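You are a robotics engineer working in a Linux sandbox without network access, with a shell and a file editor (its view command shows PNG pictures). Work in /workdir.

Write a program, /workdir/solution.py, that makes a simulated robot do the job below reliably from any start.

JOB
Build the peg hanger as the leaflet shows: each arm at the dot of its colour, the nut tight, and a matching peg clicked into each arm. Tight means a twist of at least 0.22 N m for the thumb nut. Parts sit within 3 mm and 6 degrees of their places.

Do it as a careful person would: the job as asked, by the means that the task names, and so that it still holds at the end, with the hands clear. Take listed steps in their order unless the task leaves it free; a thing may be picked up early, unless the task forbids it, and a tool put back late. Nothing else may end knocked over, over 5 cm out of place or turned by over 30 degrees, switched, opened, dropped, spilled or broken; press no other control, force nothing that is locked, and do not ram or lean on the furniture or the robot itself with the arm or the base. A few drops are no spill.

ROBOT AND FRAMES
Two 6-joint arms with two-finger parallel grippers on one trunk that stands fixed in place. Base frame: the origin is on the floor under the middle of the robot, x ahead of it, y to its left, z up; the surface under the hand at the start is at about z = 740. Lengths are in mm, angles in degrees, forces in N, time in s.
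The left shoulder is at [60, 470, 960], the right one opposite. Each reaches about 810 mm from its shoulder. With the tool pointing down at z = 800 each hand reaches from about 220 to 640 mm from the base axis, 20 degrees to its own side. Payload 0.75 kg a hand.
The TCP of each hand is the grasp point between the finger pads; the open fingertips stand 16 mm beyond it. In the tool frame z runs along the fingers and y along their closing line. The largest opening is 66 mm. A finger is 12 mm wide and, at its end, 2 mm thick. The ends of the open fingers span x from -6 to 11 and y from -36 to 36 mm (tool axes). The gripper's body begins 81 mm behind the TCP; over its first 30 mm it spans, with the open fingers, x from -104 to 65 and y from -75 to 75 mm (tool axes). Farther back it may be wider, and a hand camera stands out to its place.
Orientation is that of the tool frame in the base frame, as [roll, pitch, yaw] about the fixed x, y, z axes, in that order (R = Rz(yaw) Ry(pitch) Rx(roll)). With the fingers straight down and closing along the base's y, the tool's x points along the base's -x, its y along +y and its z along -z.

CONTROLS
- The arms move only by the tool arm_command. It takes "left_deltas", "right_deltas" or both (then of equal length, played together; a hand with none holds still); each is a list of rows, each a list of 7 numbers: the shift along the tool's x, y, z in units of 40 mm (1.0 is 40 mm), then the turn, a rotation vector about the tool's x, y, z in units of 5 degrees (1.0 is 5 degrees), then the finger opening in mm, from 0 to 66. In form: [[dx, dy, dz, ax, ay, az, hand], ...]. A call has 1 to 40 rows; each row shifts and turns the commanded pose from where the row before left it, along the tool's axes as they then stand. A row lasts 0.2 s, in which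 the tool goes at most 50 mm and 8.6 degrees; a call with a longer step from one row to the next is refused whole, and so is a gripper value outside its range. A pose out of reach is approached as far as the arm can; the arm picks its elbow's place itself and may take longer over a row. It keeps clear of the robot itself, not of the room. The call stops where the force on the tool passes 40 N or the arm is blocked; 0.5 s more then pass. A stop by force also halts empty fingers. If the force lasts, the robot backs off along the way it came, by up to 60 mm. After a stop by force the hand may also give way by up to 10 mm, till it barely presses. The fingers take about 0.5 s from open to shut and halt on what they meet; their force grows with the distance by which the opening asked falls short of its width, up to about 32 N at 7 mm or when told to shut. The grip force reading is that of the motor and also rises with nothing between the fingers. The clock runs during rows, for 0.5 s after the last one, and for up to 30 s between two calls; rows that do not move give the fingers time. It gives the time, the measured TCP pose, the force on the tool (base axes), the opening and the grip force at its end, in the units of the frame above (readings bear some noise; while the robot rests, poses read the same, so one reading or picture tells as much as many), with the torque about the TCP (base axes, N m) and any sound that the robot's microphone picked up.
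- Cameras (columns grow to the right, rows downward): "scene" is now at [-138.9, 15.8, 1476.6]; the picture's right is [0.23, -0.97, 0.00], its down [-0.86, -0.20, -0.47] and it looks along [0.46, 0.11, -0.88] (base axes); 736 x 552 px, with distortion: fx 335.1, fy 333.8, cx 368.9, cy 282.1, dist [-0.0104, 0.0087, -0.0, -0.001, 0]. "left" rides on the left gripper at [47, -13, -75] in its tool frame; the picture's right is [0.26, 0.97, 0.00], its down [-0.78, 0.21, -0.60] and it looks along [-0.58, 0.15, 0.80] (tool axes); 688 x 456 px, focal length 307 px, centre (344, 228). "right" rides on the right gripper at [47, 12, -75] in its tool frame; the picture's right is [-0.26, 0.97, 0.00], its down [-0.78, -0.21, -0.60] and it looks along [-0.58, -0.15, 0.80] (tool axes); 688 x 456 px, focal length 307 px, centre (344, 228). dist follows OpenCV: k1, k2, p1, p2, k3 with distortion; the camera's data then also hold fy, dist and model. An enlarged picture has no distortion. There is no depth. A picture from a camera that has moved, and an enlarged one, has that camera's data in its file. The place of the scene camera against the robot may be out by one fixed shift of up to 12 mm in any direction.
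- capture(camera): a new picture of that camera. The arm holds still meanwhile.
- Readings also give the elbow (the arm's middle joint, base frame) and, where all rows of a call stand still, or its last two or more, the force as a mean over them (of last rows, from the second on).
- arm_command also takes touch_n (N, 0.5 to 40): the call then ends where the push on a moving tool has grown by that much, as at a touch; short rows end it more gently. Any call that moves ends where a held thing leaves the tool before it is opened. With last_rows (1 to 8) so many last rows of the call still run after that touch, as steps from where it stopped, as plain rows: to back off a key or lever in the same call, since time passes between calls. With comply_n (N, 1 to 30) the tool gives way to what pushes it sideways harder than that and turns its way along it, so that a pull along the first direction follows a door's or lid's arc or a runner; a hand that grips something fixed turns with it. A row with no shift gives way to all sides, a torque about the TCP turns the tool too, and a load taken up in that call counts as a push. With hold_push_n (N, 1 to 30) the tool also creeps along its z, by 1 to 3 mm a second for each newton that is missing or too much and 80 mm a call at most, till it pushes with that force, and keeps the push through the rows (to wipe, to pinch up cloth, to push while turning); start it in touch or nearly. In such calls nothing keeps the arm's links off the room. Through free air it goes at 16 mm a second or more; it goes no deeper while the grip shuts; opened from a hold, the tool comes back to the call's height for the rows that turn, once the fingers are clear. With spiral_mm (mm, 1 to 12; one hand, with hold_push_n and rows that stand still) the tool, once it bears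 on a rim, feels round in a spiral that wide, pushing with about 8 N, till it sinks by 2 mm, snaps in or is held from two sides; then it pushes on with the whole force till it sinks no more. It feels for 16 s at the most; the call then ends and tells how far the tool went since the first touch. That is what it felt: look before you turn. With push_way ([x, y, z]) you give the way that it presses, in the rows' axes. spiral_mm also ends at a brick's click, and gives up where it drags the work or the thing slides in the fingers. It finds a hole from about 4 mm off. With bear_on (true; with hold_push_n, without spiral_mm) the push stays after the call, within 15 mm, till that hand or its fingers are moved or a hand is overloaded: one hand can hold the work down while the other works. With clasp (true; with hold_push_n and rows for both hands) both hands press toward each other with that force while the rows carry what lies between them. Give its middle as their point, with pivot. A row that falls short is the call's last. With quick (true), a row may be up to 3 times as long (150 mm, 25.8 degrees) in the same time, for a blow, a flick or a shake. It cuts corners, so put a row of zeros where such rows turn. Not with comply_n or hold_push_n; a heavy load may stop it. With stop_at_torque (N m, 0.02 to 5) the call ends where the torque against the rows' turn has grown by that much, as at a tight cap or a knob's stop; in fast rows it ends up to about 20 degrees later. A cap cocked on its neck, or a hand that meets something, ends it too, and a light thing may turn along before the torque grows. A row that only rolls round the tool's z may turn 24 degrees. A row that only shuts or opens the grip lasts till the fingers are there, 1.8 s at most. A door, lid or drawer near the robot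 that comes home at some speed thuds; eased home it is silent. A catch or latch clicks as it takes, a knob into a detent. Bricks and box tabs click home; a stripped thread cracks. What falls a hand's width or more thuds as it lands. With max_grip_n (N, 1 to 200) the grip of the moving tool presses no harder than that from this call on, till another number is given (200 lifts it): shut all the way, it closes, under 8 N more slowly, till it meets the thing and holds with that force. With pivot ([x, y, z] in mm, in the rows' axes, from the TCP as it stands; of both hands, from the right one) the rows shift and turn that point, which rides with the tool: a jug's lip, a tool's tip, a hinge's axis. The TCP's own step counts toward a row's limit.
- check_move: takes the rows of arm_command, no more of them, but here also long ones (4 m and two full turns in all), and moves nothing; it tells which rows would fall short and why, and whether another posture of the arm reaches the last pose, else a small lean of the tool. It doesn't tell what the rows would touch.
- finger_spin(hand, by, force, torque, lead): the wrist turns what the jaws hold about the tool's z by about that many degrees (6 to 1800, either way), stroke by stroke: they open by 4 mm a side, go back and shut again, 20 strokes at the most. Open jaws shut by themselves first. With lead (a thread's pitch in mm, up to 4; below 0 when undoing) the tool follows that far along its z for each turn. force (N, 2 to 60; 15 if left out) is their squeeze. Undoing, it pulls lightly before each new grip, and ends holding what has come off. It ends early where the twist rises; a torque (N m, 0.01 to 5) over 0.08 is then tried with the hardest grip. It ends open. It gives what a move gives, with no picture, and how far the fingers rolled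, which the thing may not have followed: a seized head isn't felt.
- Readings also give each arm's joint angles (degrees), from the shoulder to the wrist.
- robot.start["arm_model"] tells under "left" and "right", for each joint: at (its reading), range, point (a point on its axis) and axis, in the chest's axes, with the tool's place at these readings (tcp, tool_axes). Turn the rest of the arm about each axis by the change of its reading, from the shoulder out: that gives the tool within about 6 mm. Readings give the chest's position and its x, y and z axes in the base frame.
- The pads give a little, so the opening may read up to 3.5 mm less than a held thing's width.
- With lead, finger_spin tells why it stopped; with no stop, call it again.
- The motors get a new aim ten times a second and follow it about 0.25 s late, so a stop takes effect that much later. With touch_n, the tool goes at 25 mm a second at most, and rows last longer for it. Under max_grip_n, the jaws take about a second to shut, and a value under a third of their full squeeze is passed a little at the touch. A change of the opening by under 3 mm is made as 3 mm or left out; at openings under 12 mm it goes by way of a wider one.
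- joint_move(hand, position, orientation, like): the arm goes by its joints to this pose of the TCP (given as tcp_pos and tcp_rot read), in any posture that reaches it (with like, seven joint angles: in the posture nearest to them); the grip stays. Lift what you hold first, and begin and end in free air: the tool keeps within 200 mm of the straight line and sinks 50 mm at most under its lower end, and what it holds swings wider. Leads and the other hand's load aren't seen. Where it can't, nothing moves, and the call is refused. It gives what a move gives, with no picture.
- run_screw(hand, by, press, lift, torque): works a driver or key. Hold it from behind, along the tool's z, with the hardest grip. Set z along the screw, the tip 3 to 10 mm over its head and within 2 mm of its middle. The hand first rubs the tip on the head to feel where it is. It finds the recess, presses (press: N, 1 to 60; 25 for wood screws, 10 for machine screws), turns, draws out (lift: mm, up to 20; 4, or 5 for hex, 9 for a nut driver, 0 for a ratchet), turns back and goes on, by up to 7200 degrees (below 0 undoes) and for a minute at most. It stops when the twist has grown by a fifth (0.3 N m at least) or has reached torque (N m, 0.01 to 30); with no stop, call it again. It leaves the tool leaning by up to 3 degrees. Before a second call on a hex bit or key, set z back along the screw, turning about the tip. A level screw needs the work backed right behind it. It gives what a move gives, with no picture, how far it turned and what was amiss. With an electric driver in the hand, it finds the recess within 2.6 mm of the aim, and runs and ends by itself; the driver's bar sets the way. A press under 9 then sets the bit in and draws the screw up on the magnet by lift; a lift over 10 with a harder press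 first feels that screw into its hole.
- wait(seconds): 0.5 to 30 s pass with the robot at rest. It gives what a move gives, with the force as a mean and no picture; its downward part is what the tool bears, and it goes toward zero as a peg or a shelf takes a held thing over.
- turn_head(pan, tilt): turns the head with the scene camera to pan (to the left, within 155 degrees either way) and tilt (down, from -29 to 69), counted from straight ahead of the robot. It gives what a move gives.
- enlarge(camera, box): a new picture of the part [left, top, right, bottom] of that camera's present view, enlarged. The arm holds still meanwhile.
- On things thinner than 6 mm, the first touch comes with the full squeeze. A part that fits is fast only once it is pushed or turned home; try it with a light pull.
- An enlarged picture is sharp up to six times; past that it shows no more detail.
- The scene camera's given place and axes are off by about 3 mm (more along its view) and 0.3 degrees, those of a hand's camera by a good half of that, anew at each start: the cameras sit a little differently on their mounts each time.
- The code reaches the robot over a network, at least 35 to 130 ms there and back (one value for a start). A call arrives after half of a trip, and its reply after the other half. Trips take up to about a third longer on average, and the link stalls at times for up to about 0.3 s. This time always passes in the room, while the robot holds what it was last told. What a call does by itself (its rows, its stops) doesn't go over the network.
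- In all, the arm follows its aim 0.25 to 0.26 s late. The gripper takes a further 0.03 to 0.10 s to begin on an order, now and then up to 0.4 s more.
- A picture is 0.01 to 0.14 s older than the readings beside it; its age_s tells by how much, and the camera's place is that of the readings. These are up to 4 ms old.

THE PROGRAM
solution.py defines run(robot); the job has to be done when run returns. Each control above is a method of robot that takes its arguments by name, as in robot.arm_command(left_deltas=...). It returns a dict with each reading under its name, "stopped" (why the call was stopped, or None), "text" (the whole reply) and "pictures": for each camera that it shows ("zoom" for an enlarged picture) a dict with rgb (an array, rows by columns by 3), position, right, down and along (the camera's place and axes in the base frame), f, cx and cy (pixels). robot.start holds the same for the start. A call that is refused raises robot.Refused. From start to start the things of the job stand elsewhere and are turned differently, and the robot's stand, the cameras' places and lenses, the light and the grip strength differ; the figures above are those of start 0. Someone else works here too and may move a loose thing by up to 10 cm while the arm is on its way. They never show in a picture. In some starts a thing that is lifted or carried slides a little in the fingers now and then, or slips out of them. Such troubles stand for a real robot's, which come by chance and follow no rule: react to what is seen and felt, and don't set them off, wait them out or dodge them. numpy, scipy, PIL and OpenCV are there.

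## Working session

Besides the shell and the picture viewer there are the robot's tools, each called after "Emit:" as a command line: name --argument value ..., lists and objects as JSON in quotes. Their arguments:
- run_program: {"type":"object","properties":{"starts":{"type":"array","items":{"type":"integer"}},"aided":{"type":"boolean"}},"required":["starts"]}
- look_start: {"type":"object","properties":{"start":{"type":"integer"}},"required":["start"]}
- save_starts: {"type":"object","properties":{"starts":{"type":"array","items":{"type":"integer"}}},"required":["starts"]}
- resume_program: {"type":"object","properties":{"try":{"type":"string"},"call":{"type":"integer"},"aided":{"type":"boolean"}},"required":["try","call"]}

Start 0 reads:
time_s: 0.0
left_tcp_pos: [374.6, 185.6, 1024.3]
left_tcp_rot: [179.6, -0.5, 179.9]
left_ft_force: [-0.5, 0.3, 0.7]
left_moment: [0.03, 0.01, -0.02]
left_grip_width: 66.0
left_finger_force: 0.1
left_joint angles: [42.1, 13.3, 0.0, 79.5, 0.0, 88.0, 42.0]
left_elbow: [154.0, 385.0, 1237.9]
right_tcp_pos: [323.4, -721.8, 1058.9]
right_tcp_rot: [178.6, -1.5, 179.9]
right_ft_force: [0.4, -0.1, 0.8]
right_moment: [-0.01, 0.01, -0.03]
right_grip_width: 66.0
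right_finger_force: 0.0
right_joint angles: [-43.7, 2.3, 0.0, 87.4, 0.0, 92.3, -43.7]
right_elbow: [112.0, -520.0, 1257.1]
chest position: [0.1, -0.1, 960.0]
chest axes: [[1.0, 0.0, 0.0], [0.0, 1.0, 0.0], [0.0, 0.0, 1.0]]
head pan, tilt: [13.1, 62.0]
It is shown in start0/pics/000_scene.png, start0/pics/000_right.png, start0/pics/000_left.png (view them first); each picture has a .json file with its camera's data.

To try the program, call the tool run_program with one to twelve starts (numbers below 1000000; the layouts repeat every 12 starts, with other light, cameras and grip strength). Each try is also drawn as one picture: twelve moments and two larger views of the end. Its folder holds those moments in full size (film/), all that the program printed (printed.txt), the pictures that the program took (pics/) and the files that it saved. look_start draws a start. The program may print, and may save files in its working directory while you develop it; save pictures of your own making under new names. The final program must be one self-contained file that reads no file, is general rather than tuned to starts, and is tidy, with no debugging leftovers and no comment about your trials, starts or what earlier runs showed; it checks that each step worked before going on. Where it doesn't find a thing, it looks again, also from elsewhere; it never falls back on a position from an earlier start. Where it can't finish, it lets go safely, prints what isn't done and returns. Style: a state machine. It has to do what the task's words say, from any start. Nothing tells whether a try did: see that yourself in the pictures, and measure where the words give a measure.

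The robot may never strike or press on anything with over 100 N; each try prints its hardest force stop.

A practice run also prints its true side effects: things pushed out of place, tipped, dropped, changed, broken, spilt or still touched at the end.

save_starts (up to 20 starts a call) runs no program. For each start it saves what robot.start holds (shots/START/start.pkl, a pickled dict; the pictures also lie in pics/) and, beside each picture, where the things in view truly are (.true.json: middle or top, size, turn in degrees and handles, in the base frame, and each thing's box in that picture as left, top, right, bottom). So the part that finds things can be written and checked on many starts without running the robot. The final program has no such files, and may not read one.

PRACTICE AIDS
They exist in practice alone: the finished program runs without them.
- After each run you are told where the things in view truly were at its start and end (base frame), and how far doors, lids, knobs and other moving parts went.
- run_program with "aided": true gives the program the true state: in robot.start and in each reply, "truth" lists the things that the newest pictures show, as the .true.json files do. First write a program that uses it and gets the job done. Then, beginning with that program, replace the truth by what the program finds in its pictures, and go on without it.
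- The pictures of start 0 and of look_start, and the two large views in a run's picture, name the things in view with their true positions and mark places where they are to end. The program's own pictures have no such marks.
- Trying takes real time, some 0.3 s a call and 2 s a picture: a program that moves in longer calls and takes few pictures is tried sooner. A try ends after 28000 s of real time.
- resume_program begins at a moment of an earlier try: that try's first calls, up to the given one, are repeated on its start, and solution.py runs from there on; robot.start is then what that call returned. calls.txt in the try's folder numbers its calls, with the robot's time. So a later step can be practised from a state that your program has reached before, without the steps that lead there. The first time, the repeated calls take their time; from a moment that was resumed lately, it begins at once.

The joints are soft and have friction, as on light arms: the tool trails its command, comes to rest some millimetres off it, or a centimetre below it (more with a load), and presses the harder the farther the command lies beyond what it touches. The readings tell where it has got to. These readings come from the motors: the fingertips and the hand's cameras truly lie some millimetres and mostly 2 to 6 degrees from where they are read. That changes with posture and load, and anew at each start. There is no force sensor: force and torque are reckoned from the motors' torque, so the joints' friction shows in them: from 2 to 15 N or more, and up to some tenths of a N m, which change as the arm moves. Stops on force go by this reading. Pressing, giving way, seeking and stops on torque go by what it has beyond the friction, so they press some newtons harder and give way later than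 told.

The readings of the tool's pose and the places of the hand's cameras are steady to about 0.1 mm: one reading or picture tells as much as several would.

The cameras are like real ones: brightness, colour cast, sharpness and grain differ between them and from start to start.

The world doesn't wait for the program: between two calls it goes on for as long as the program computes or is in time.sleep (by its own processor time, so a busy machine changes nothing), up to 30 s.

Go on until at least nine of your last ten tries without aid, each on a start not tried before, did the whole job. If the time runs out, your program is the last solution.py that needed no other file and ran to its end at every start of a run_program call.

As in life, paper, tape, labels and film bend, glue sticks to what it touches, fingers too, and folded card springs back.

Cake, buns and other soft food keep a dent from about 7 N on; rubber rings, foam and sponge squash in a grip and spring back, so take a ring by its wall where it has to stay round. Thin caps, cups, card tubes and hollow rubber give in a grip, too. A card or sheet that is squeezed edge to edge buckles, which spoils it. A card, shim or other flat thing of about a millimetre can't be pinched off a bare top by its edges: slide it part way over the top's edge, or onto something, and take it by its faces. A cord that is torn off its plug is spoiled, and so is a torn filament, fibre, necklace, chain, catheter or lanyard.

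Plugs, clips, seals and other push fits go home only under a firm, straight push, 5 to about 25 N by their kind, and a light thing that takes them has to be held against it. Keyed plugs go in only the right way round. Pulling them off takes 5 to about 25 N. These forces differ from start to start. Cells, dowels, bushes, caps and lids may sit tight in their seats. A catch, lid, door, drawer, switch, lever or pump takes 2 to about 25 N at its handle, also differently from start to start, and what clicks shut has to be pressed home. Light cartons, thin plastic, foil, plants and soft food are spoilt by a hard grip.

```bash
cd /workdir; ls -laR . | head -50; for f in start0/pics/*.json; do echo $f; cat $f; echo; done; nproc; free -g; python3 -c "import cv2, scipy, numpy; print(cv2.__version__, scipy.__version__, numpy.__version__)"; pip list 2>/dev/null
```

```text
.:
total 16
drwxr-xr-x  4 agent agent 4096 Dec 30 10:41 .
drwxr-xr-x 22 root  root  4096 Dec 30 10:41 ..
drwxr-xr-x  2 agent agent 4096 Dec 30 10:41 pics
drwxr-xr-x  3 agent agent 4096 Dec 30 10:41 start0

./pics:
total 8
drwxr-xr-x 2 agent agent 4096 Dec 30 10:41 .
drwxr-xr-x 4 agent agent 4096 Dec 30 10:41 ..

./start0:
total 12
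drwxr-xr-x 3 agent agent 4096 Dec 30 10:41 .
drwxr-xr-x 4 agent agent 4096 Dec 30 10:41 ..
drwxr-xr-x 2 agent agent 4096 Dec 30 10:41 pics

./start0/pics:
total 1452
drwxr-xr-x 2 agent agent   4096 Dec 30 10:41 .
drwxr-xr-x 3 agent agent   4096 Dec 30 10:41 ..
-rw-r--r-- 1 agent agent    194 Jan  1  1970 000_left.json
-rw-r--r-- 1 agent agent 450598 Jan  1  1970 000_left.png
-rw-r--r-- 1 agent agent    196 Jan  1  1970 000_right.json
-rw-r--r-- 1 agent agent 459935 Jan  1  1970 000_right.png
-rw-r--r-- 1 agent agent    269 Jan  1  1970 000_scene.json
-rw-r--r-- 1 agent agent 548834 Jan  1  1970 000_scene.png
start0/pics/000_left.json
{"position": [328.6, 172.6, 1100.0], "right": [-0.254, 0.9671, 0.0101], "down": [0.7813, 0.199, 0.5915], "along": [0.5702, 0.1581, -0.8062], "f": 306.9, "cx": 344.0, "cy": 228.0, "age_s": 0.033}
start0/pics/000_right.json
{"position": [277.5, -711.3, 1136.5], "right": [0.258, 0.966, 0.0178], "down": [0.7905, -0.2217, 0.5709], "along": [0.5554, -0.1333, -0.8208], "f": 306.9, "cx": 344.0, "cy": 228.0, "age_s": 0.027}
start0/pics/000_scene.json
{"position": [-138.9, 15.8, 1476.6], "right": [0.226, -0.9741, 0.0], "down": [-0.8603, -0.1996, -0.4691], "along": [0.457, 0.106, -0.8831], "f": 335.1, "cx": 368.9, "cy": 282.1, "fy": 333.8, "dist": [-0.0104, 0.0087, -0.0, -0.001, 0], "model": "radial", "age_s": 0.027}
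2
               total        used        free      shared  buff/cache   available
Mem:               3           0           3           0           0           3
Swap:              0           0           0
4.12.0 1.16.1 2.3.5
```

View /workdir/start0/pics/000_scene.png

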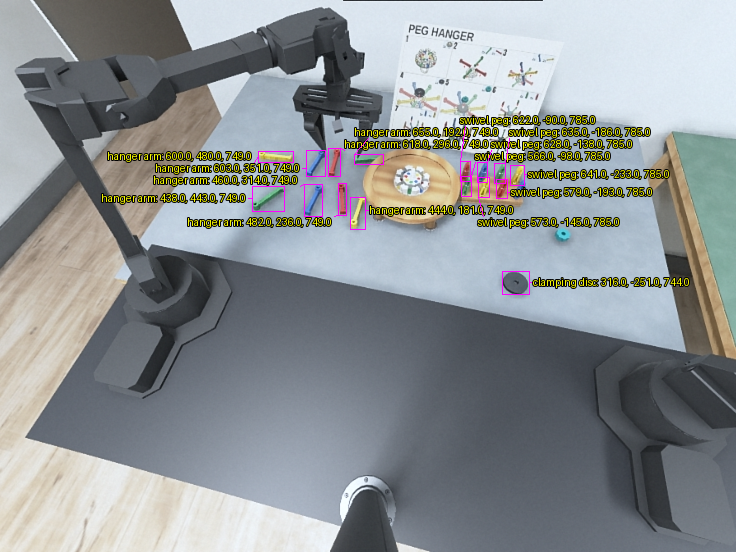

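View /workdir/start0/pics/000_left.png

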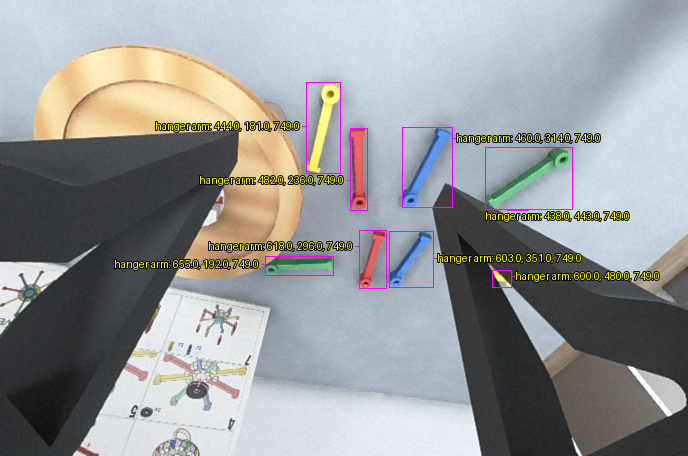

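View /workdir/start0/pics/000_right.png

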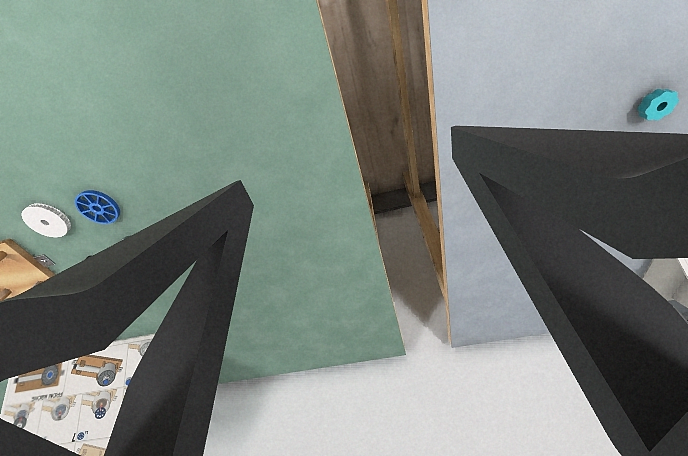

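Emit:
save_starts --starts '[0,1,2,3,4,5,6,7,8,9,10,11]'

```text
shots/0: start.pkl, pics/000_scene.true.json, pics/000_right.true.json, pics/000_left.true.json
shots/1: start.pkl, pics/000_scene.true.json, pics/000_right.true.json, pics/000_left.true.json
shots/2: start.pkl, pics/000_scene.true.json, pics/000_right.true.json, pics/000_left.true.json
shots/3: start.pkl, pics/000_scene.true.json, pics/000_right.true.json, pics/000_left.true.json
shots/4: start.pkl, pics/000_scene.true.json, pics/000_right.true.json, pics/000_left.true.json
shots/5: start.pkl, pics/000_scene.true.json, pics/000_right.true.json, pics/000_left.true.json
shots/6: start.pkl, pics/000_scene.true.json, pics/000_right.true.json, pics/000_left.true.json
shots/7: start.pkl, pics/000_scene.true.json, pics/000_right.true.json, pics/000_left.true.json
shots/8: start.pkl, pics/000_scene.true.json, pics/000_right.true.json, pics/000_left.true.json
shots/9: start.pkl, pics/000_scene.true.json, pics/000_right.true.json, pics/000_left.true.json
shots/10: start.pkl, pics/000_scene.true.json, pics/000_right.true.json, pics/000_left.true.json
shots/11: start.pkl, pics/000_scene.true.json, pics/000_right.true.json, pics/000_left.true.json
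```

```bash
cd /workdir; cat > solution.py <<'EOF'
import numpy as np, pickle
from PIL import Image
def run(robot):
    s = robot.start
    for k,v in s.items():
        if k not in('pictures',):
            print(k, ':', v)
    boxes = {'leaf':[385,15,570,160],'leafa':[390,20,480,90],'leafb':[470,30,570,105],'leafc':[385,70,480,150],'leafd':[460,80,560,160],'hub':[355,145,470,235],'hub2':[385,160,440,200],'pegs':[450,150,540,210],'disc':[490,220,590,300],'arms':[245,135,390,235]}
    for n,b in boxes.items():
        r = robot.enlarge(camera='scene', box=b)
        p = r['pictures']['zoom']
        print(n, {k:(v if k!='rgb' else v.shape) for k,v in p.items()})
        Image.fromarray(p['rgb']).save('z_%s.png'%n)
    print(r['text'])
    print(r.keys())
EOF
```

```text
(no output)
```

Emit:
run_program --starts '[0]' --aided true

```text
start 0: the program ran to its end; ended at 4 s after 10 calls; force stops 0; side effects: none; picture: runs/002_start0/film.png
truly, at the start (base frame, mm): hanger arm middle [618.0, 296.0, 749.0], turned 5.0 degrees; hanger arm middle [444.0, 181.0, 749.0], turned 179.0 degrees; hanger arm middle [438.0, 443.0, 749.0], turned 150.0 degrees; hanger arm middle [603.0, 351.0, 749.0], turned -8.0 degrees; hanger arm middle [482.0, 236.0, 749.0], turned 18.0 degrees; hanger arm middle [600.0, 480.0, 749.0], turned 94.0 degrees; hanger arm middle [655.0, 192.0, 749.0], turned -72.0 degrees; hanger arm middle [460.0, 314.0, 749.0], turned -4.0 degrees; clamping disc middle [316.0, -251.0, 744.0], turned -135.0 degrees; swivel peg middle [579.0, -193.0, 785.0], turned -82.0 degrees; swivel peg middle [641.0, -233.0, 785.0], turned -82.0 degrees; swivel peg middle [566.0, -98.0, 785.0], turned -82.0 degrees; swivel peg middle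 [628.0, -138.0, 785.0], turned -82.0 degrees; swivel peg middle [622.0, -90.0, 785.0], turned -82.0 degrees; swivel peg middle [573.0, -145.0, 785.0], turned -82.0 degrees; swivel peg middle [635.0, -186.0, 785.0], turned -82.0 degrees
truly, at the end (base frame, mm): hanger arm middle [618.0, 296.0, 749.0], turned 5.0 degrees; hanger arm middle [444.0, 181.0, 749.0], turned 179.0 degrees; hanger arm middle [438.0, 443.0, 749.0], turned 150.0 degrees; hanger arm middle [603.0, 351.0, 749.0], turned -8.0 degrees; hanger arm middle [482.0, 236.0, 749.0], turned 18.0 degrees; hanger arm middle [600.0, 480.0, 749.0], turned 94.0 degrees; hanger arm middle [655.0, 192.0, 749.0], turned -72.0 degrees; hanger arm middle [460.0, 314.0, 749.0], turned -4.0 degrees; clamping disc middle [316.0, -251.0, 744.0], turned -135.0 degrees; swivel peg middle [579.0, -193.0, 785.0], turned -82.0 degrees; swivel peg middle [641.0, -233.0, 785.0], turned -82.0 degrees; swivel peg middle [566.0, -98.0, 785.0], turned -82.0 degrees; swivel peg middle [628.0, -138.0, 785.0], turned -82.0 degrees; swivel peg middle [622.0, -90.0, 785.0], turned -82.0 degrees; swivel peg middle [573.0, -145.0, 785.0], turned -82.0 degrees; swivel peg middle [635.0, -186.0, 785.0], turned -82.0 degrees
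array([-138.9,   15.8, 1476.6]), 'right': array([ 0.226 , -0.9741,  0.    ]), 'down': array([-0.8603, -0.1996, -0.4691]), 'along': array([ 0.457 ,  0.106 , -0.8831]), 'f': 2607.1, 'cx': -149.8, 'cy': 2054.5, 'age_s': 0.031, 'rgb': (550, 736, 3)}
leafb {'position': array([-138.9,   15.8, 1476.6]), 'right': array([ 0.226 , -0.9741,  0.    ]), 'down': array([-0.8603, -0.1996, -0.4691]), 'along': array([ 0.457 ,  0.106 , -0.8831]), 'f': 2439.2, 'cx': -737.4, 'cy': 1848.8, 'age_s': 0.056, 'rgb': (550, 736, 3)}
leafc {'position': array([-138.9,   15.8, 1476.6]), 'right': array([ 0.226 , -0.9741,  0.    ]), 'down': array([-0.8603, -0.1996, -0.4691]), 'along': array([ 0.457 ,  0.106 , -0.8831]), 'f': 2279.9, 'cx': -67.1, 'cy': 1454.0, 'age_s': 0.03, 'rgb': (550, 736, 3)}
leafd {'position': array([-138.9,   15.8, 1476.6]), 'right': array([ 0.226 , -0.9741,  0.    ]), 'down': array([-0.8603, -0.1996, -0.4691]), 'along': array([ 0.457 ,  0.106 , -0.8831]), 'f': 2279.9, 'cx': -596.4, 'cy': 1386.0, 'age_s': 0.037, 'rgb': (550, 736, 3)}
hub {'position': array([-138.9,   15.8, 1476.6]), 'right': array([ 0.226 , -0.9741,  0.    ]), 'down': array([-0.8603, -0.1996, -0.4691]), 'along': array([ 0.457 ,  0.106 , -0.8831]), 'f': 2033.0, 'cx': 102.2, 'cy': 837.3, 'age_s': 0.038, 'rgb': (550, 736, 3)}
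hub2 {'position': array([-138.9,   15.8, 1476.6]), 'right': array([ 0.226 , -0.9741,  0.    ]), 'down': array([-0.8603, -0.1996, -0.4691]), 'along': array([ 0.457 ,  0.106 , -0.8831]), 'f': 4465.9, 'cx': -214.7, 'cy': 1643.1, 'age_s': 0.026, 'rgb': (550, 736, 3)}
pegs {'position': array([-138.9,   15.8, 1476.6]), 'right': array([ 0.226 , -0.9741,  0.    ]), 'down': array([-0.8603, -0.1996, -0.4691]), 'along': array([ 0.457 ,  0.106 , -0.8831]), 'f': 2721.0, 'cx': -659.7, 'cy': 1110.0, 'age_s': 0.034, 'rgb': (550, 736, 3)}
disc {'position': array([-138.9,   15.8, 1476.6]), 'right': array([ 0.226 , -0.9741,  0.    ]), 'down': array([-0.8603, -0.1996, -0.4691]), 'along': array([ 0.457 ,  0.106 , -0.8831]), 'f': 2286.9, 'cx': -804.4, 'cy': 426.9, 'age_s': 0.031, 'rgb': (550, 736, 3)}
arms {'position': array([-138.9,   15.8, 1476.6]), 'right': array([ 0.226 , -0.9741,  0.    ]), 'down': array([-0.8603, -0.1996, -0.4691]), 'along': array([ 0.457 ,  0.106 , -0.8831]), 'f': 1698.6, 'cx': 628.4, 'cy': 769.9, 'age_s': 0.052, 'rgb': (550, 736, 3)}
5.07 times; it has an f, cx and cy of its own
dict_keys(['stopped', 'text', '5.07 times; it has an f, cx and cy of its own', 'truth', 'pictures'])
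```

```bash
cd /workdir; ls -R runs | head -60; head -c 7000 runs/002_start0/printed.txt; cat shots/0/pics/000_scene.true.json
```

```text
runs:
002_start0

runs/002_start0:
calls.txt
film
film.png
pics
printed.txt
solution.py
z_arms.png
z_disc.png
z_hub.png
z_hub2.png
z_leaf.png
z_leafa.png
z_leafb.png
z_leafc.png
z_leafd.png
z_pegs.png

runs/002_start0/film:
00_0s.png
01_0s.png
02_0s.png
03_0s.png
04_0s.png
05_0s.png
06_4s.png
07_4s.png
08_4s.png
09_4s.png
10_4s.png
11_4s.png

runs/002_start0/pics:
000_left.json
000_left.png
000_right.json
000_right.png
000_scene.json
000_scene.png
001_zoom.json
001_zoom.png
002_zoom.json
002_zoom.png
003_zoom.json
003_zoom.png
004_zoom.json
004_zoom.png
005_zoom.json
005_zoom.png
006_zoom.json
006_zoom.png
007_zoom.json
007_zoom.png
008_zoom.json
008_zoom.png
009_zoom.json
009_zoom.png
stopped : None
text : time_s: 0.0
left_tcp_pos: [374.6, 185.6, 1024.3]
left_tcp_rot: [179.6, -0.5, 179.9]
left_ft_force: [-0.5, 0.3, 0.7]
left_moment: [0.03, 0.01, -0.02]
left_grip_width: 66.0
left_finger_force: 0.1
left_joint angles: [42.1, 13.3, 0.0, 79.5, 0.0, 88.0, 42.0]
left_elbow: [154.0, 385.0, 1237.9]
right_tcp_pos: [323.4, -721.8, 1058.9]
right_tcp_rot: [178.6, -1.5, 179.9]
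right_ft_force: [0.4, -0.1, 0.8]
right_moment: [-0.01, 0.01, -0.03]
right_grip_width: 66.0
right_finger_force: 0.0
right_joint angles: [-43.7, 2.3, 0.0, 87.4, 0.0, 92.3, -43.7]
right_elbow: [112.0, -520.0, 1257.1]
chest position: [0.1, -0.1, 960.0]
chest axes: [[1.0, 0.0, 0.0], [0.0, 1.0, 0.0], [0.0, 0.0, 1.0]]
head pan, tilt: [13.1, 62.0]
time_s : 0.0
left_tcp_pos : [374.6, 185.6, 1024.3]
left_tcp_rot : [179.6, -0.5, 179.9]
left_ft_force : [-0.5, 0.3, 0.7]
left_moment : [0.03, 0.01, -0.02]
left_grip_width : 66.0
left_finger_force : 0.1
left_joint angles : [42.1, 13.3, 0.0, 79.5, 0.0, 88.0, 42.0]
left_elbow : [154.0, 385.0, 1237.9]
right_tcp_pos : [323.4, -721.8, 1058.9]
right_tcp_rot : [178.6, -1.5, 179.9]
right_ft_force : [0.4, -0.1, 0.8]
right_moment : [-0.01, 0.01, -0.03]
right_grip_width : 66.0
right_finger_force : 0.0
right_joint angles : [-43.7, 2.3, 0.0, 87.4, 0.0, 92.3, -43.7]
right_elbow : [112.0, -520.0, 1257.1]
chest position : [0.1, -0.1, 960.0]
chest axes : [[1.0, 0.0, 0.0], [0.0, 1.0, 0.0], [0.0, 0.0, 1.0]]
head pan, tilt : [13.1, 62.0]
truth : [{'name': 'hanger arm', 'centre': [618.0, 296.0, 749.0], 'size': [101.0, 19.0, 18.0], 'yaw': 5.0, 'tilt': 0, 'foot_top_z': [740.0, 758.0]}, {'name': 'hanger arm', 'centre': [444.0, 181.0, 749.0], 'size': [101.0, 19.0, 18.0], 'yaw': 179.0, 'tilt': 0, 'foot_top_z': [740.0, 758.0]}, {'name': 'hanger arm', 'centre': [438.0, 443.0, 749.0], 'size': [101.0, 19.0, 18.0], 'yaw': 150.0, 'tilt': 0, 'foot_top_z': [740.0, 758.0]}, {'name': 'hanger arm', 'centre': [603.0, 351.0, 749.0], 'size': [101.0, 19.0, 18.0], 'yaw': -8.0, 'tilt': 0, 'foot_top_z': [740.0, 758.0]}, {'name': 'hanger arm', 'centre': [482.0, 236.0, 749.0], 'size': [101.0, 19.0, 18.0], 'yaw': 18.0, 'tilt': 0, 'foot_top_z': [740.0, 758.0]}, {'name': 'hanger arm',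 'centre': [600.0, 480.0, 749.0], 'size': [101.0, 19.0, 18.0], 'yaw': 94.0, 'tilt': 0, 'foot_top_z': [740.0, 758.0]}, {'name': 'hanger arm', 'centre': [655.0, 192.0, 749.0], 'size': [101.0, 19.0, 18.0], 'yaw': -72.0, 'tilt': 0, 'foot_top_z': [740.0, 758.0]}, {'name': 'hanger arm', 'centre': [460.0, 314.0, 749.0], 'size': [101.0, 19.0, 18.0], 'yaw': -4.0, 'tilt': 0, 'foot_top_z': [740.0, 758.0]}, {'name': 'clamping disc', 'centre': [316.0, -251.0, 744.0], 'size': [59.0, 59.0, 9.0], 'yaw': -135.0, 'tilt': 0, 'foot_top_z': [740.0, 749.0]}, {'name': 'swivel peg', 'centre': [579.0, -193.0, 785.0], 'size': [16.0, 16.0, 69.0], 'yaw': -82.0, 'tilt': 0, 'foot_top_z': [751.0, 820.0]}, {'name': 'swivel peg', 'centre': [641.0, -233.0, 785.0], 'size': [16.0, 16.0, 69.0], 'yaw': -82.0, 'tilt': 0, 'foot_top_z': [751.0, 820.0]}, {'name': 'swivel peg', 'centre': [566.0, -98.0, 785.0], 'size': [16.0, 16.0, 69.0], 'yaw': -82.0, 'tilt': 0, 'foot_top_z': [751.0, 820.0]}, {'name': 'swivel peg', 'centre': [628.0, -138.0, 785.0], 'size': [16.0, 16.0, 69.0], 'yaw': -82.0, 'tilt': 0, 'foot_top_z': [751.0, 820.0]}, {'name': 'swivel peg', 'centre': [622.0, -90.0, 785.0], 'size': [16.0, 16.0, 69.0], 'yaw': -82.0, 'tilt': 0, 'foot_top_z': [751.0, 820.0]}, {'name': 'swivel peg', 'centre': [573.0, -145.0, 785.0], 'size': [16.0, 16.0, 69.0], 'yaw': -82.0, 'tilt': 0, 'foot_top_z': [751.0, 820.0]}, {'name': 'swivel peg', 'centre': [635.0, -186.0, 785.0], 'size': [16.0, 16.0, 69.0], 'yaw': -82.0, 'tilt': 0, 'foot_top_z': [751.0, 820.0]}]
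arm_model : {'left': {'at': [42.09, 13.26, 0.0, 79.48, 0.04, 87.96, 41.97], 'range': [[-175.0, 175.0], [-104.0, 70.0], [0.0, 0.0], [2.0, 178.0], [-175.0, 175.0], [-105.0, 126.0], [-175.0, 175.0]], 'point': [[60.0, 470.0, -48.0], [60.0, 470.0, 0.0], [60.0, 470.0, 0.0], [154.1, 385.0, 278.3], [302.3, 251.1, 268.8], [376.5, 184.2, 264.0], [375.5, 185.0, 159.3]], 'axis': [[0.0, 0.0, -1.0], [0.6703, 0.7421, 0.0], [0.0, 0.0, 0.0], [0.6703, 0.7421, 0.0], [-0.7413, 0.6695, 0.0478], [0.6702, 0.7422, -0.0008], [0.0097, -0.0077, 0.9999]], 'slides': [False, False, False, False, False, False, False], 'tcp': [374.6, 185.7, 64.3], 'tool_axes': [[-1.0, 0.0011, 0.0089], [0.0012, 1.0, 0.0077], [-0.0089, 0.0077, -0.9999]]}, 'right': {'at': [-43.7, 2.33, 0.0, 87.44, -0.02, 92.34, -43.66], 'range': [[-175.0, 175.0], [-104.0, 70.0], [0.0, 0.0], [2.0, 178.0], [-175.0, 175.0], [-105.0, 126.0], [-175.0, 175.0]], 'point': [[60.0, -470.0, -48.1], [60.0, -470.0, 0.0], [60.0, -470.0, 0.0], [111.8, -519.5, 297.3], [256.4, -657.7, 298.2], [328.7, -726.8, 298.6], [325.9, -724.1, 193.9]], 'axis': [[0.0, 0.0, 1.0], [0.6908, 0.723, 0.0], [0.0, 0.0, 0.0], [0.6908, 0.723, 0.0], [0.723, -0.6908, 0.0042], [0.6908, 0.723, -0.0004], [-0.0267, 0.025, -0.9993]], 'slides': [False, False, False, False, False, False, False], 'tcp': [323.5, -721.8, 99.0], 'tool_axes': [[-0.9997, 0.0012, 0.026], [0.0018, 0.9997, 0.025], [-0.0259, 0.025, -0.9994]]}}
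leaf {'position': array([-138.9,   15.8, 1476.6]), 'right': array([ 0.226 , -0.9741,  0.    ]), 'down': array([-0.8603, -0.1996, -0.4691]), 'along': array([ 0.457 ,  0.106 , -0.8831]), 'f': 1260.2, 'cx': -42.7, 'cy': 1011.9, 'age_s': 0.027, 'rgb': (550, 736, 3)}
leafa {'position': array([-138.9,   15.8, 1476.6]), 'right': array([ 0.226 , -0.9741,  0.    ]), 'down': array([-0.8603, -0.1996, -0.4691]), 'along': array([ 0.457 ,  0.106 , -0.8831]), 'f': 2607.1, 'cx': -149.8, 'cy': 2054.5, 'age_s': 0.031, 'rgb': (550, 736, 3)}
leafb {'position': array([-138.9,   15.8, 1476.6]), 'right': array([ 0.226 , -0.9741,  0.    ]), 'down': array([-0.8603, -0.1996, -0.4691]), 'along': array([ 0.457 ,  0.106 , -0.8831]), 'f': 2439.2, 'cx': -737.4, 'cy': 1848.8, 'age_s': 0.056, 'rgb': (550, 736, 3)}
leafc {'position': array([-138.9,   15.8, 1476.6]), 'right': array([ 0.226 , -0.9741,  0.    ]), 'down': array([-0.8603, -0.1996, -0.4691]), 'along': array([ 0.457 ,  0.106 , -0.8831]), 'f': 2279.9, 'cx': -67.1, 'cy': 1454.0, 'age_s': 0.03, 'rgb': (550, 736, 3)}
leafd {'position': array([-138.9,   15.8, 1476.6]), 'right': array([ 0.226 , -0.9741,  0.    ]), 'down': array([-0.8603, -0.1996, -0.4691]), 'along': array([ 0.457 ,  0.106 , -0.8831]), 'f': 2279.9, 'cx': -596.4, 'cy': 1386.0, 'age_s': 0.037, 'rgb': (550, 736, 3)}
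hub {'position': array([-138.9,   15.8, 1476.6]), 'right': array([ 0.226 , -0.9741,  0.    ]), 'down': array([-0.8603, -0.1996, -0.4691]), 'along': array([ 0.457 ,  0.106 , -0.8831]), 'f': 2033.0, 'cx': 102.2, 'cy': 837.3, 'age_s': 0.038, 'rgb': (550, 736, 3)}
hub2 {'position': array([-138.9,   15.8, 1476.6]), 'right': array([ 0.226 , -0.9741,  0.    ]), 'down': array([-0.8603, -0.1996, -0.4691]), 'along': array([ 0.457 ,  0.106 , -0.8831]), 'f': 4465.9, 'cx': -214.7, 'cy': 1643.1, 'age_s': 0.026, 'rgb': (550, 736, 3)}
pegs {'position{"time_s": 0.0, "things": [{"name": "hanger arm", "centre": [618.0, 296.0, 749.0], "size": [101.0, 19.0, 18.0], "yaw": 5.0, "tilt": 0, "foot_top_z": [740.0, 758.0], "box": [328, 148, 340, 176]}, {"name": "hanger arm", "centre": [444.0, 181.0, 749.0], "size": [101.0, 19.0, 18.0], "yaw": 179.0, "tilt": 0, "foot_top_z": [740.0, 758.0], "box": [350, 197, 365, 229]}, {"name": "hanger arm", "centre": [438.0, 443.0, 749.0], "size": [101.0, 19.0, 18.0], "yaw": 150.0, "tilt": 0, "foot_top_z": [740.0, 758.0], "box": [252, 186, 284, 211]}, {"name": "hanger arm", "centre": [603.0, 351.0, 749.0], "size": [101.0, 19.0, 18.0], "yaw": -8.0, "tilt": 0, "foot_top_z": [740.0, 758.0], "box": [306, 150, 325, 176]}, {"name": "hanger arm", "centre": [482.0, 236.0, 749.0], "size": [101.0, 19.0, 18.0], "yaw": 18.0, "tilt": 0, "foot_top_z": [740.0, 758.0], "box": [338, 183, 346, 215]}, {"name": "hanger arm", "centre": [600.0, 480.0, 749.0], "size": [101.0, 19.0, 18.0], "yaw": 94.0, "tilt": 0, "foot_top_z": [740.0, 758.0], "box": [258, 151, 293, 162]}, {"name": "hanger arm", "centre": [655.0, 192.0, 749.0], "size": [101.0, 19.0, 18.0], "yaw": -72.0, "tilt": 0, "foot_top_z": [740.0, 758.0], "box": [354, 154, 383, 164]}, {"name": "hanger arm", "centre": [460.0, 314.0, 749.0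], "size": [101.0, 19.0, 18.0], "yaw": -4.0, "tilt": 0, "foot_top_z": [740.0, 758.0], "box": [304, 184, 322, 216]}, {"name": "clamping disc", "centre": [316.0, -251.0, 744.0], "size": [59.0, 59.0, 9.0], "yaw": -135.0, "tilt": 0, "foot_top_z": [740.0, 749.0], "box": [502, 271, 529, 294]}, {"name": "swivel peg", "centre": [579.0, -193.0, 785.0], "size": [16.0, 16.0, 69.0], "yaw": -82.0, "tilt": 0, "foot_top_z": [751.0, 820.0], "box": [496, 179, 507, 198]}, {"name": "swivel peg", "centre": [641.0, -233.0, 785.0], "size": [16.0, 16.0, 69.0], "yaw": -82.0, "tilt": 0, "foot_top_z": [751.0, 820.0], "box": [510, 165, 524, 185]}, {"name": "swivel peg", "centre": [566.0, -98.0, 785.0], "size": [16.0, 16.0, 69.0], "yaw": -82.0, "tilt": 0, "foot_top_z": [751.0, 820.0], "box": [461, 176, 471, 196]}, {"name": "swivel peg", "centre": [628.0, -138.0, 785.0], "size": [16.0, 16.0, 69.0], "yaw": -82.0, "tilt": 0, "foot_top_z": [751.0, 820.0], "box": [477, 162, 487, 182]}, {"name": "swivel peg", "centre": [622.0, -90.0, 785.0], "size": [16.0, 16.0, 69.0], "yaw": -82.0, "tilt": 0, "foot_top_z": [751.0, 820.0], "box": [460, 161, 470, 181]}, {"name": "swivel peg", "centre": [573.0, -145.0, 785.0], "size": [16.0, 16.0, 69.0], "yaw": -82.0, "tilt": 0, "foot_top_z": [751.0, 820.0], "box": [478, 177, 489, 197]}, {"name": "swivel peg", "centre": [635.0, -186.0, 785.0], "size": [16.0, 16.0, 69.0], "yaw": -82.0, "tilt": 0, "foot_top_z": [751.0, 820.0], "box": [494, 163, 505, 183]}]}
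```

View /workdir/runs/002_start0/z_leaf.png

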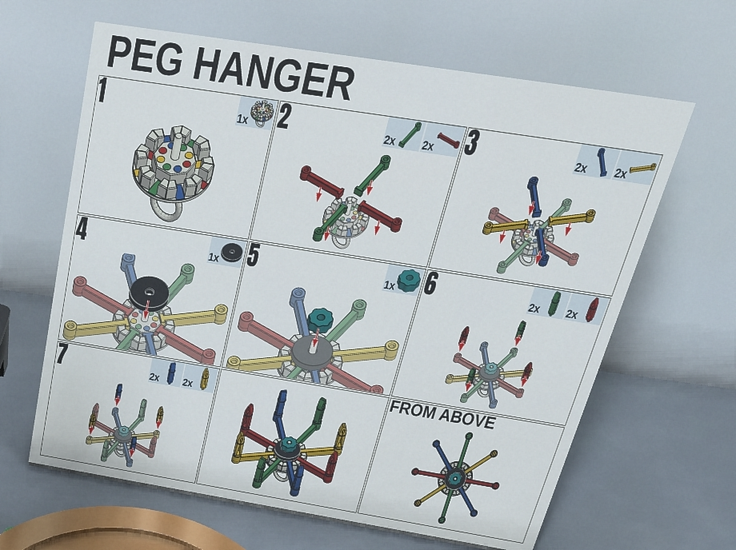

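View /workdir/runs/002_start0/z_hub.png

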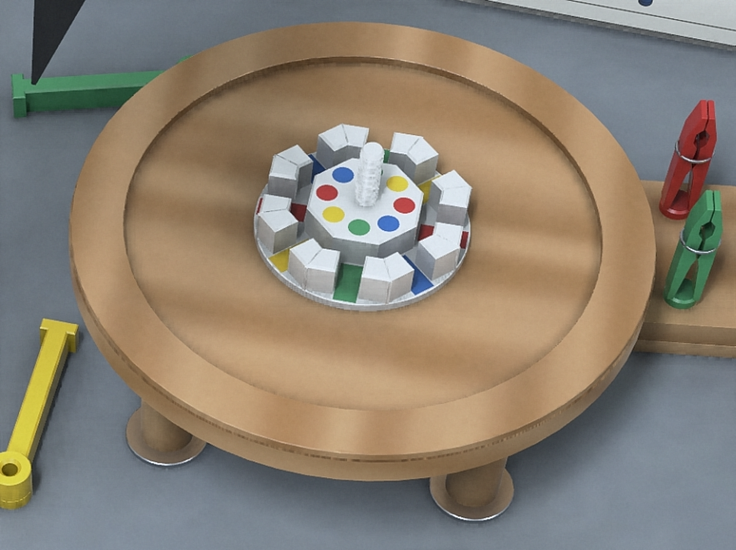

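View /workdir/runs/002_start0/z_pegs.png

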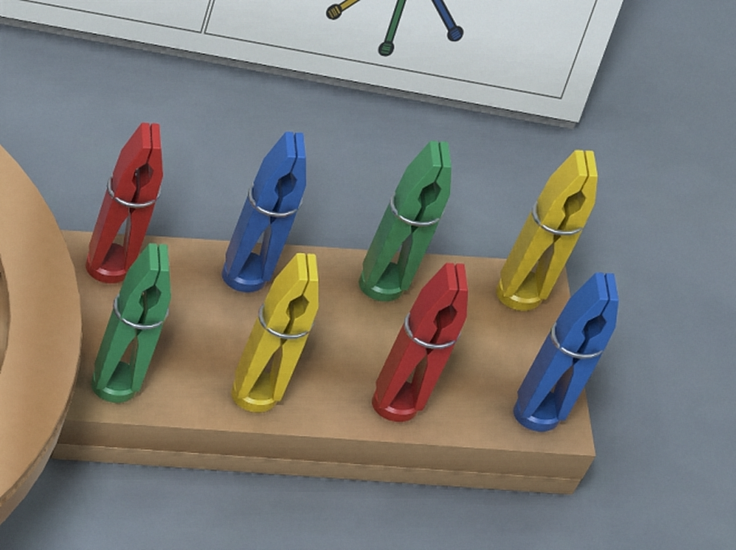

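View /workdir/runs/002_start0/film.png

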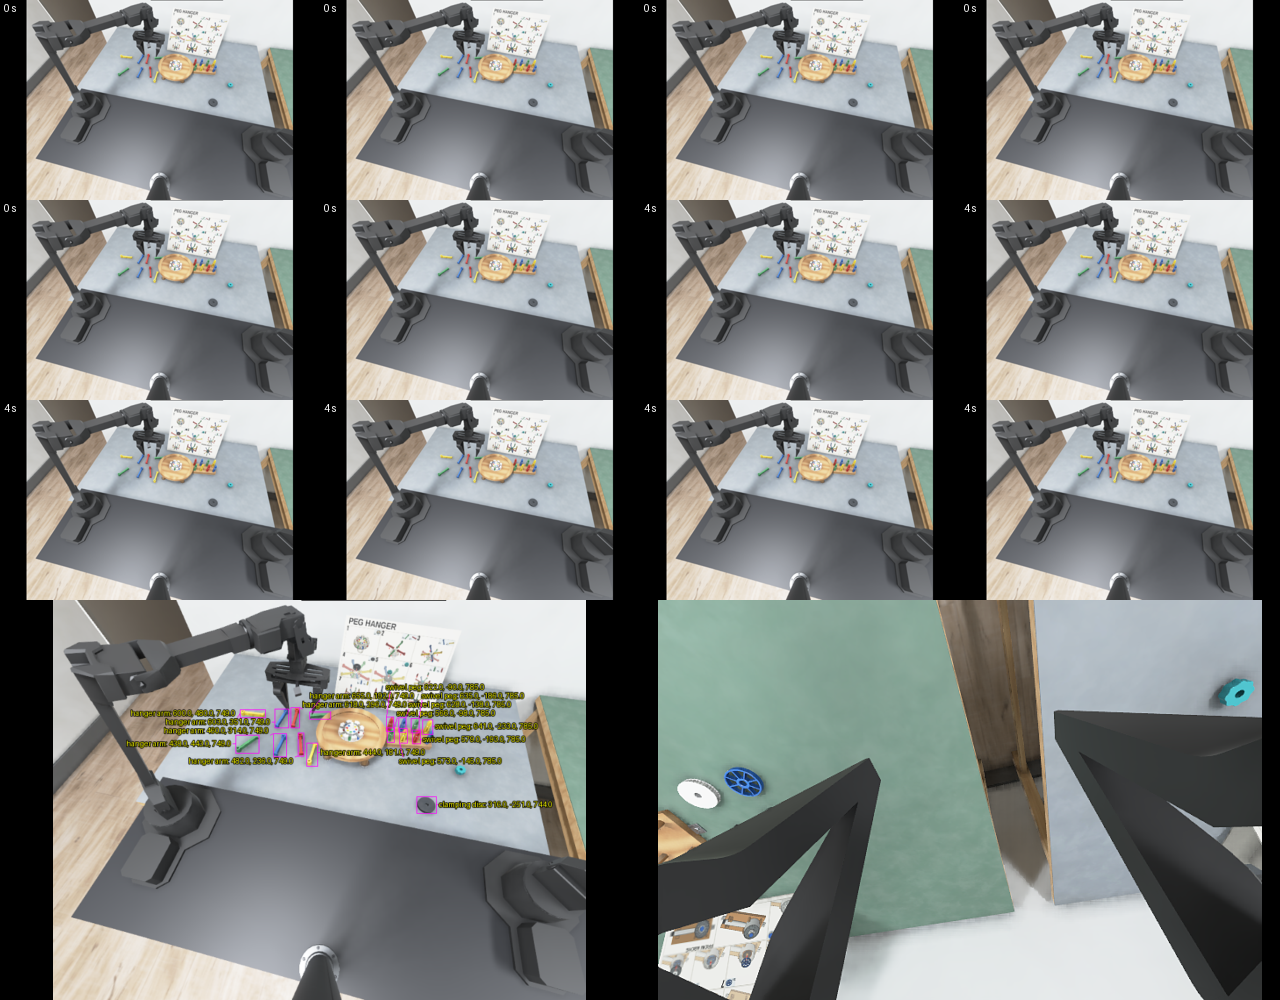

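View /workdir/runs/002_start0/z_hub2.png

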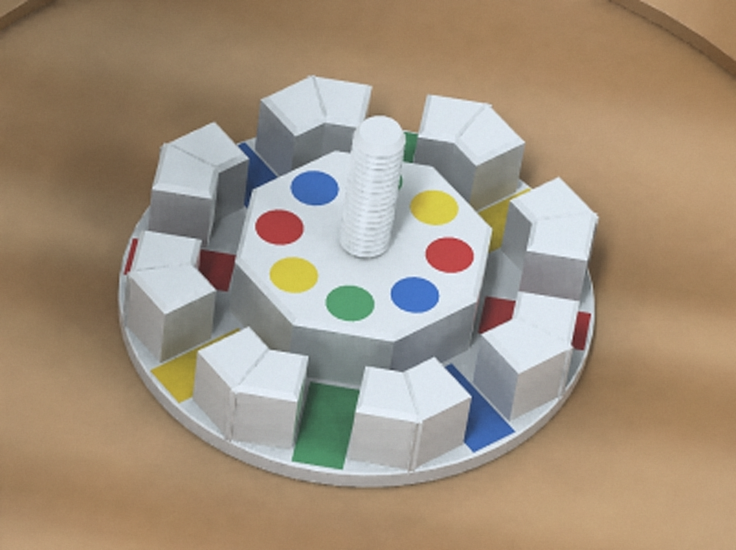

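View /workdir/runs/002_start0/z_disc.png

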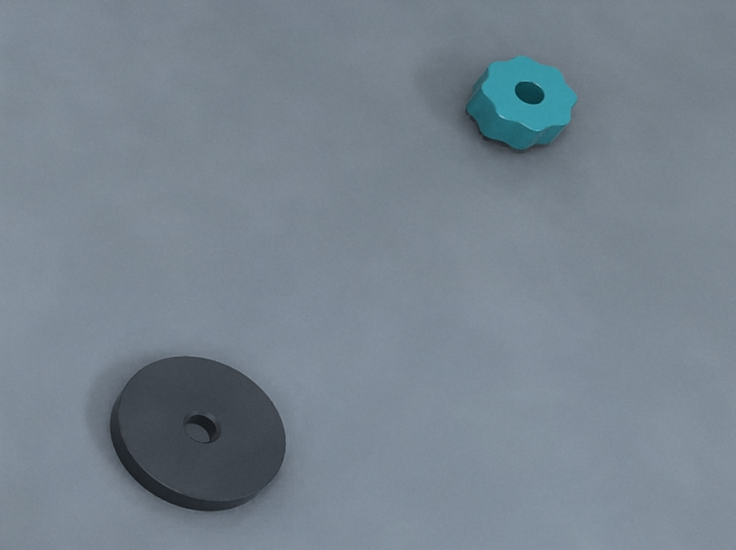

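View /workdir/runs/002_start0/z_arms.png

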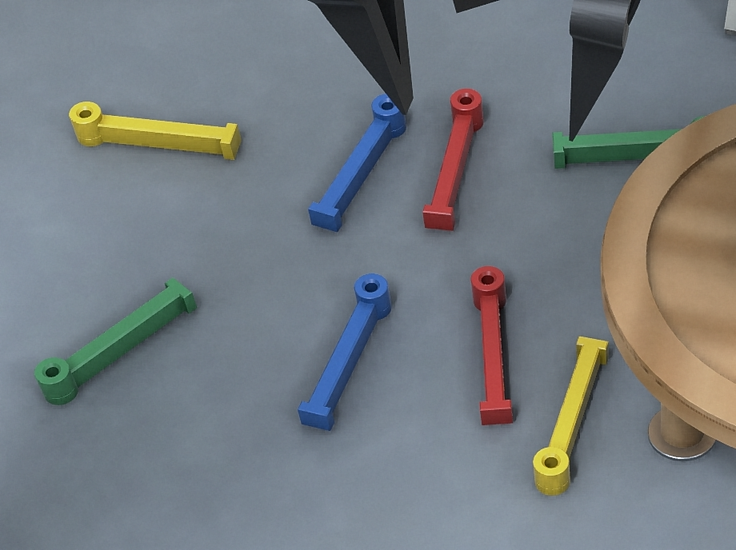

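```bash
cd /workdir; python3 -c "
from PIL import Image
ims=[Image.open(f'shots/{i}/pics/000_scene.png') for i in range(12)]
W=Image.new('RGB',(736*3,400*4))
for i,im in enumerate(ims): W.paste(im.crop((0,0,736,400)),((i%3)*736,(i//3)*400))
W.save('m_scene.png')
"; ls shots/1 shots/1/pics
```

```text
shots/1:
pics
start.pkl

shots/1/pics:
000_left.json
000_left.png
000_left.true.json
000_right.json
000_right.png
000_right.true.json
000_scene.json
000_scene.png
000_scene.true.json
```

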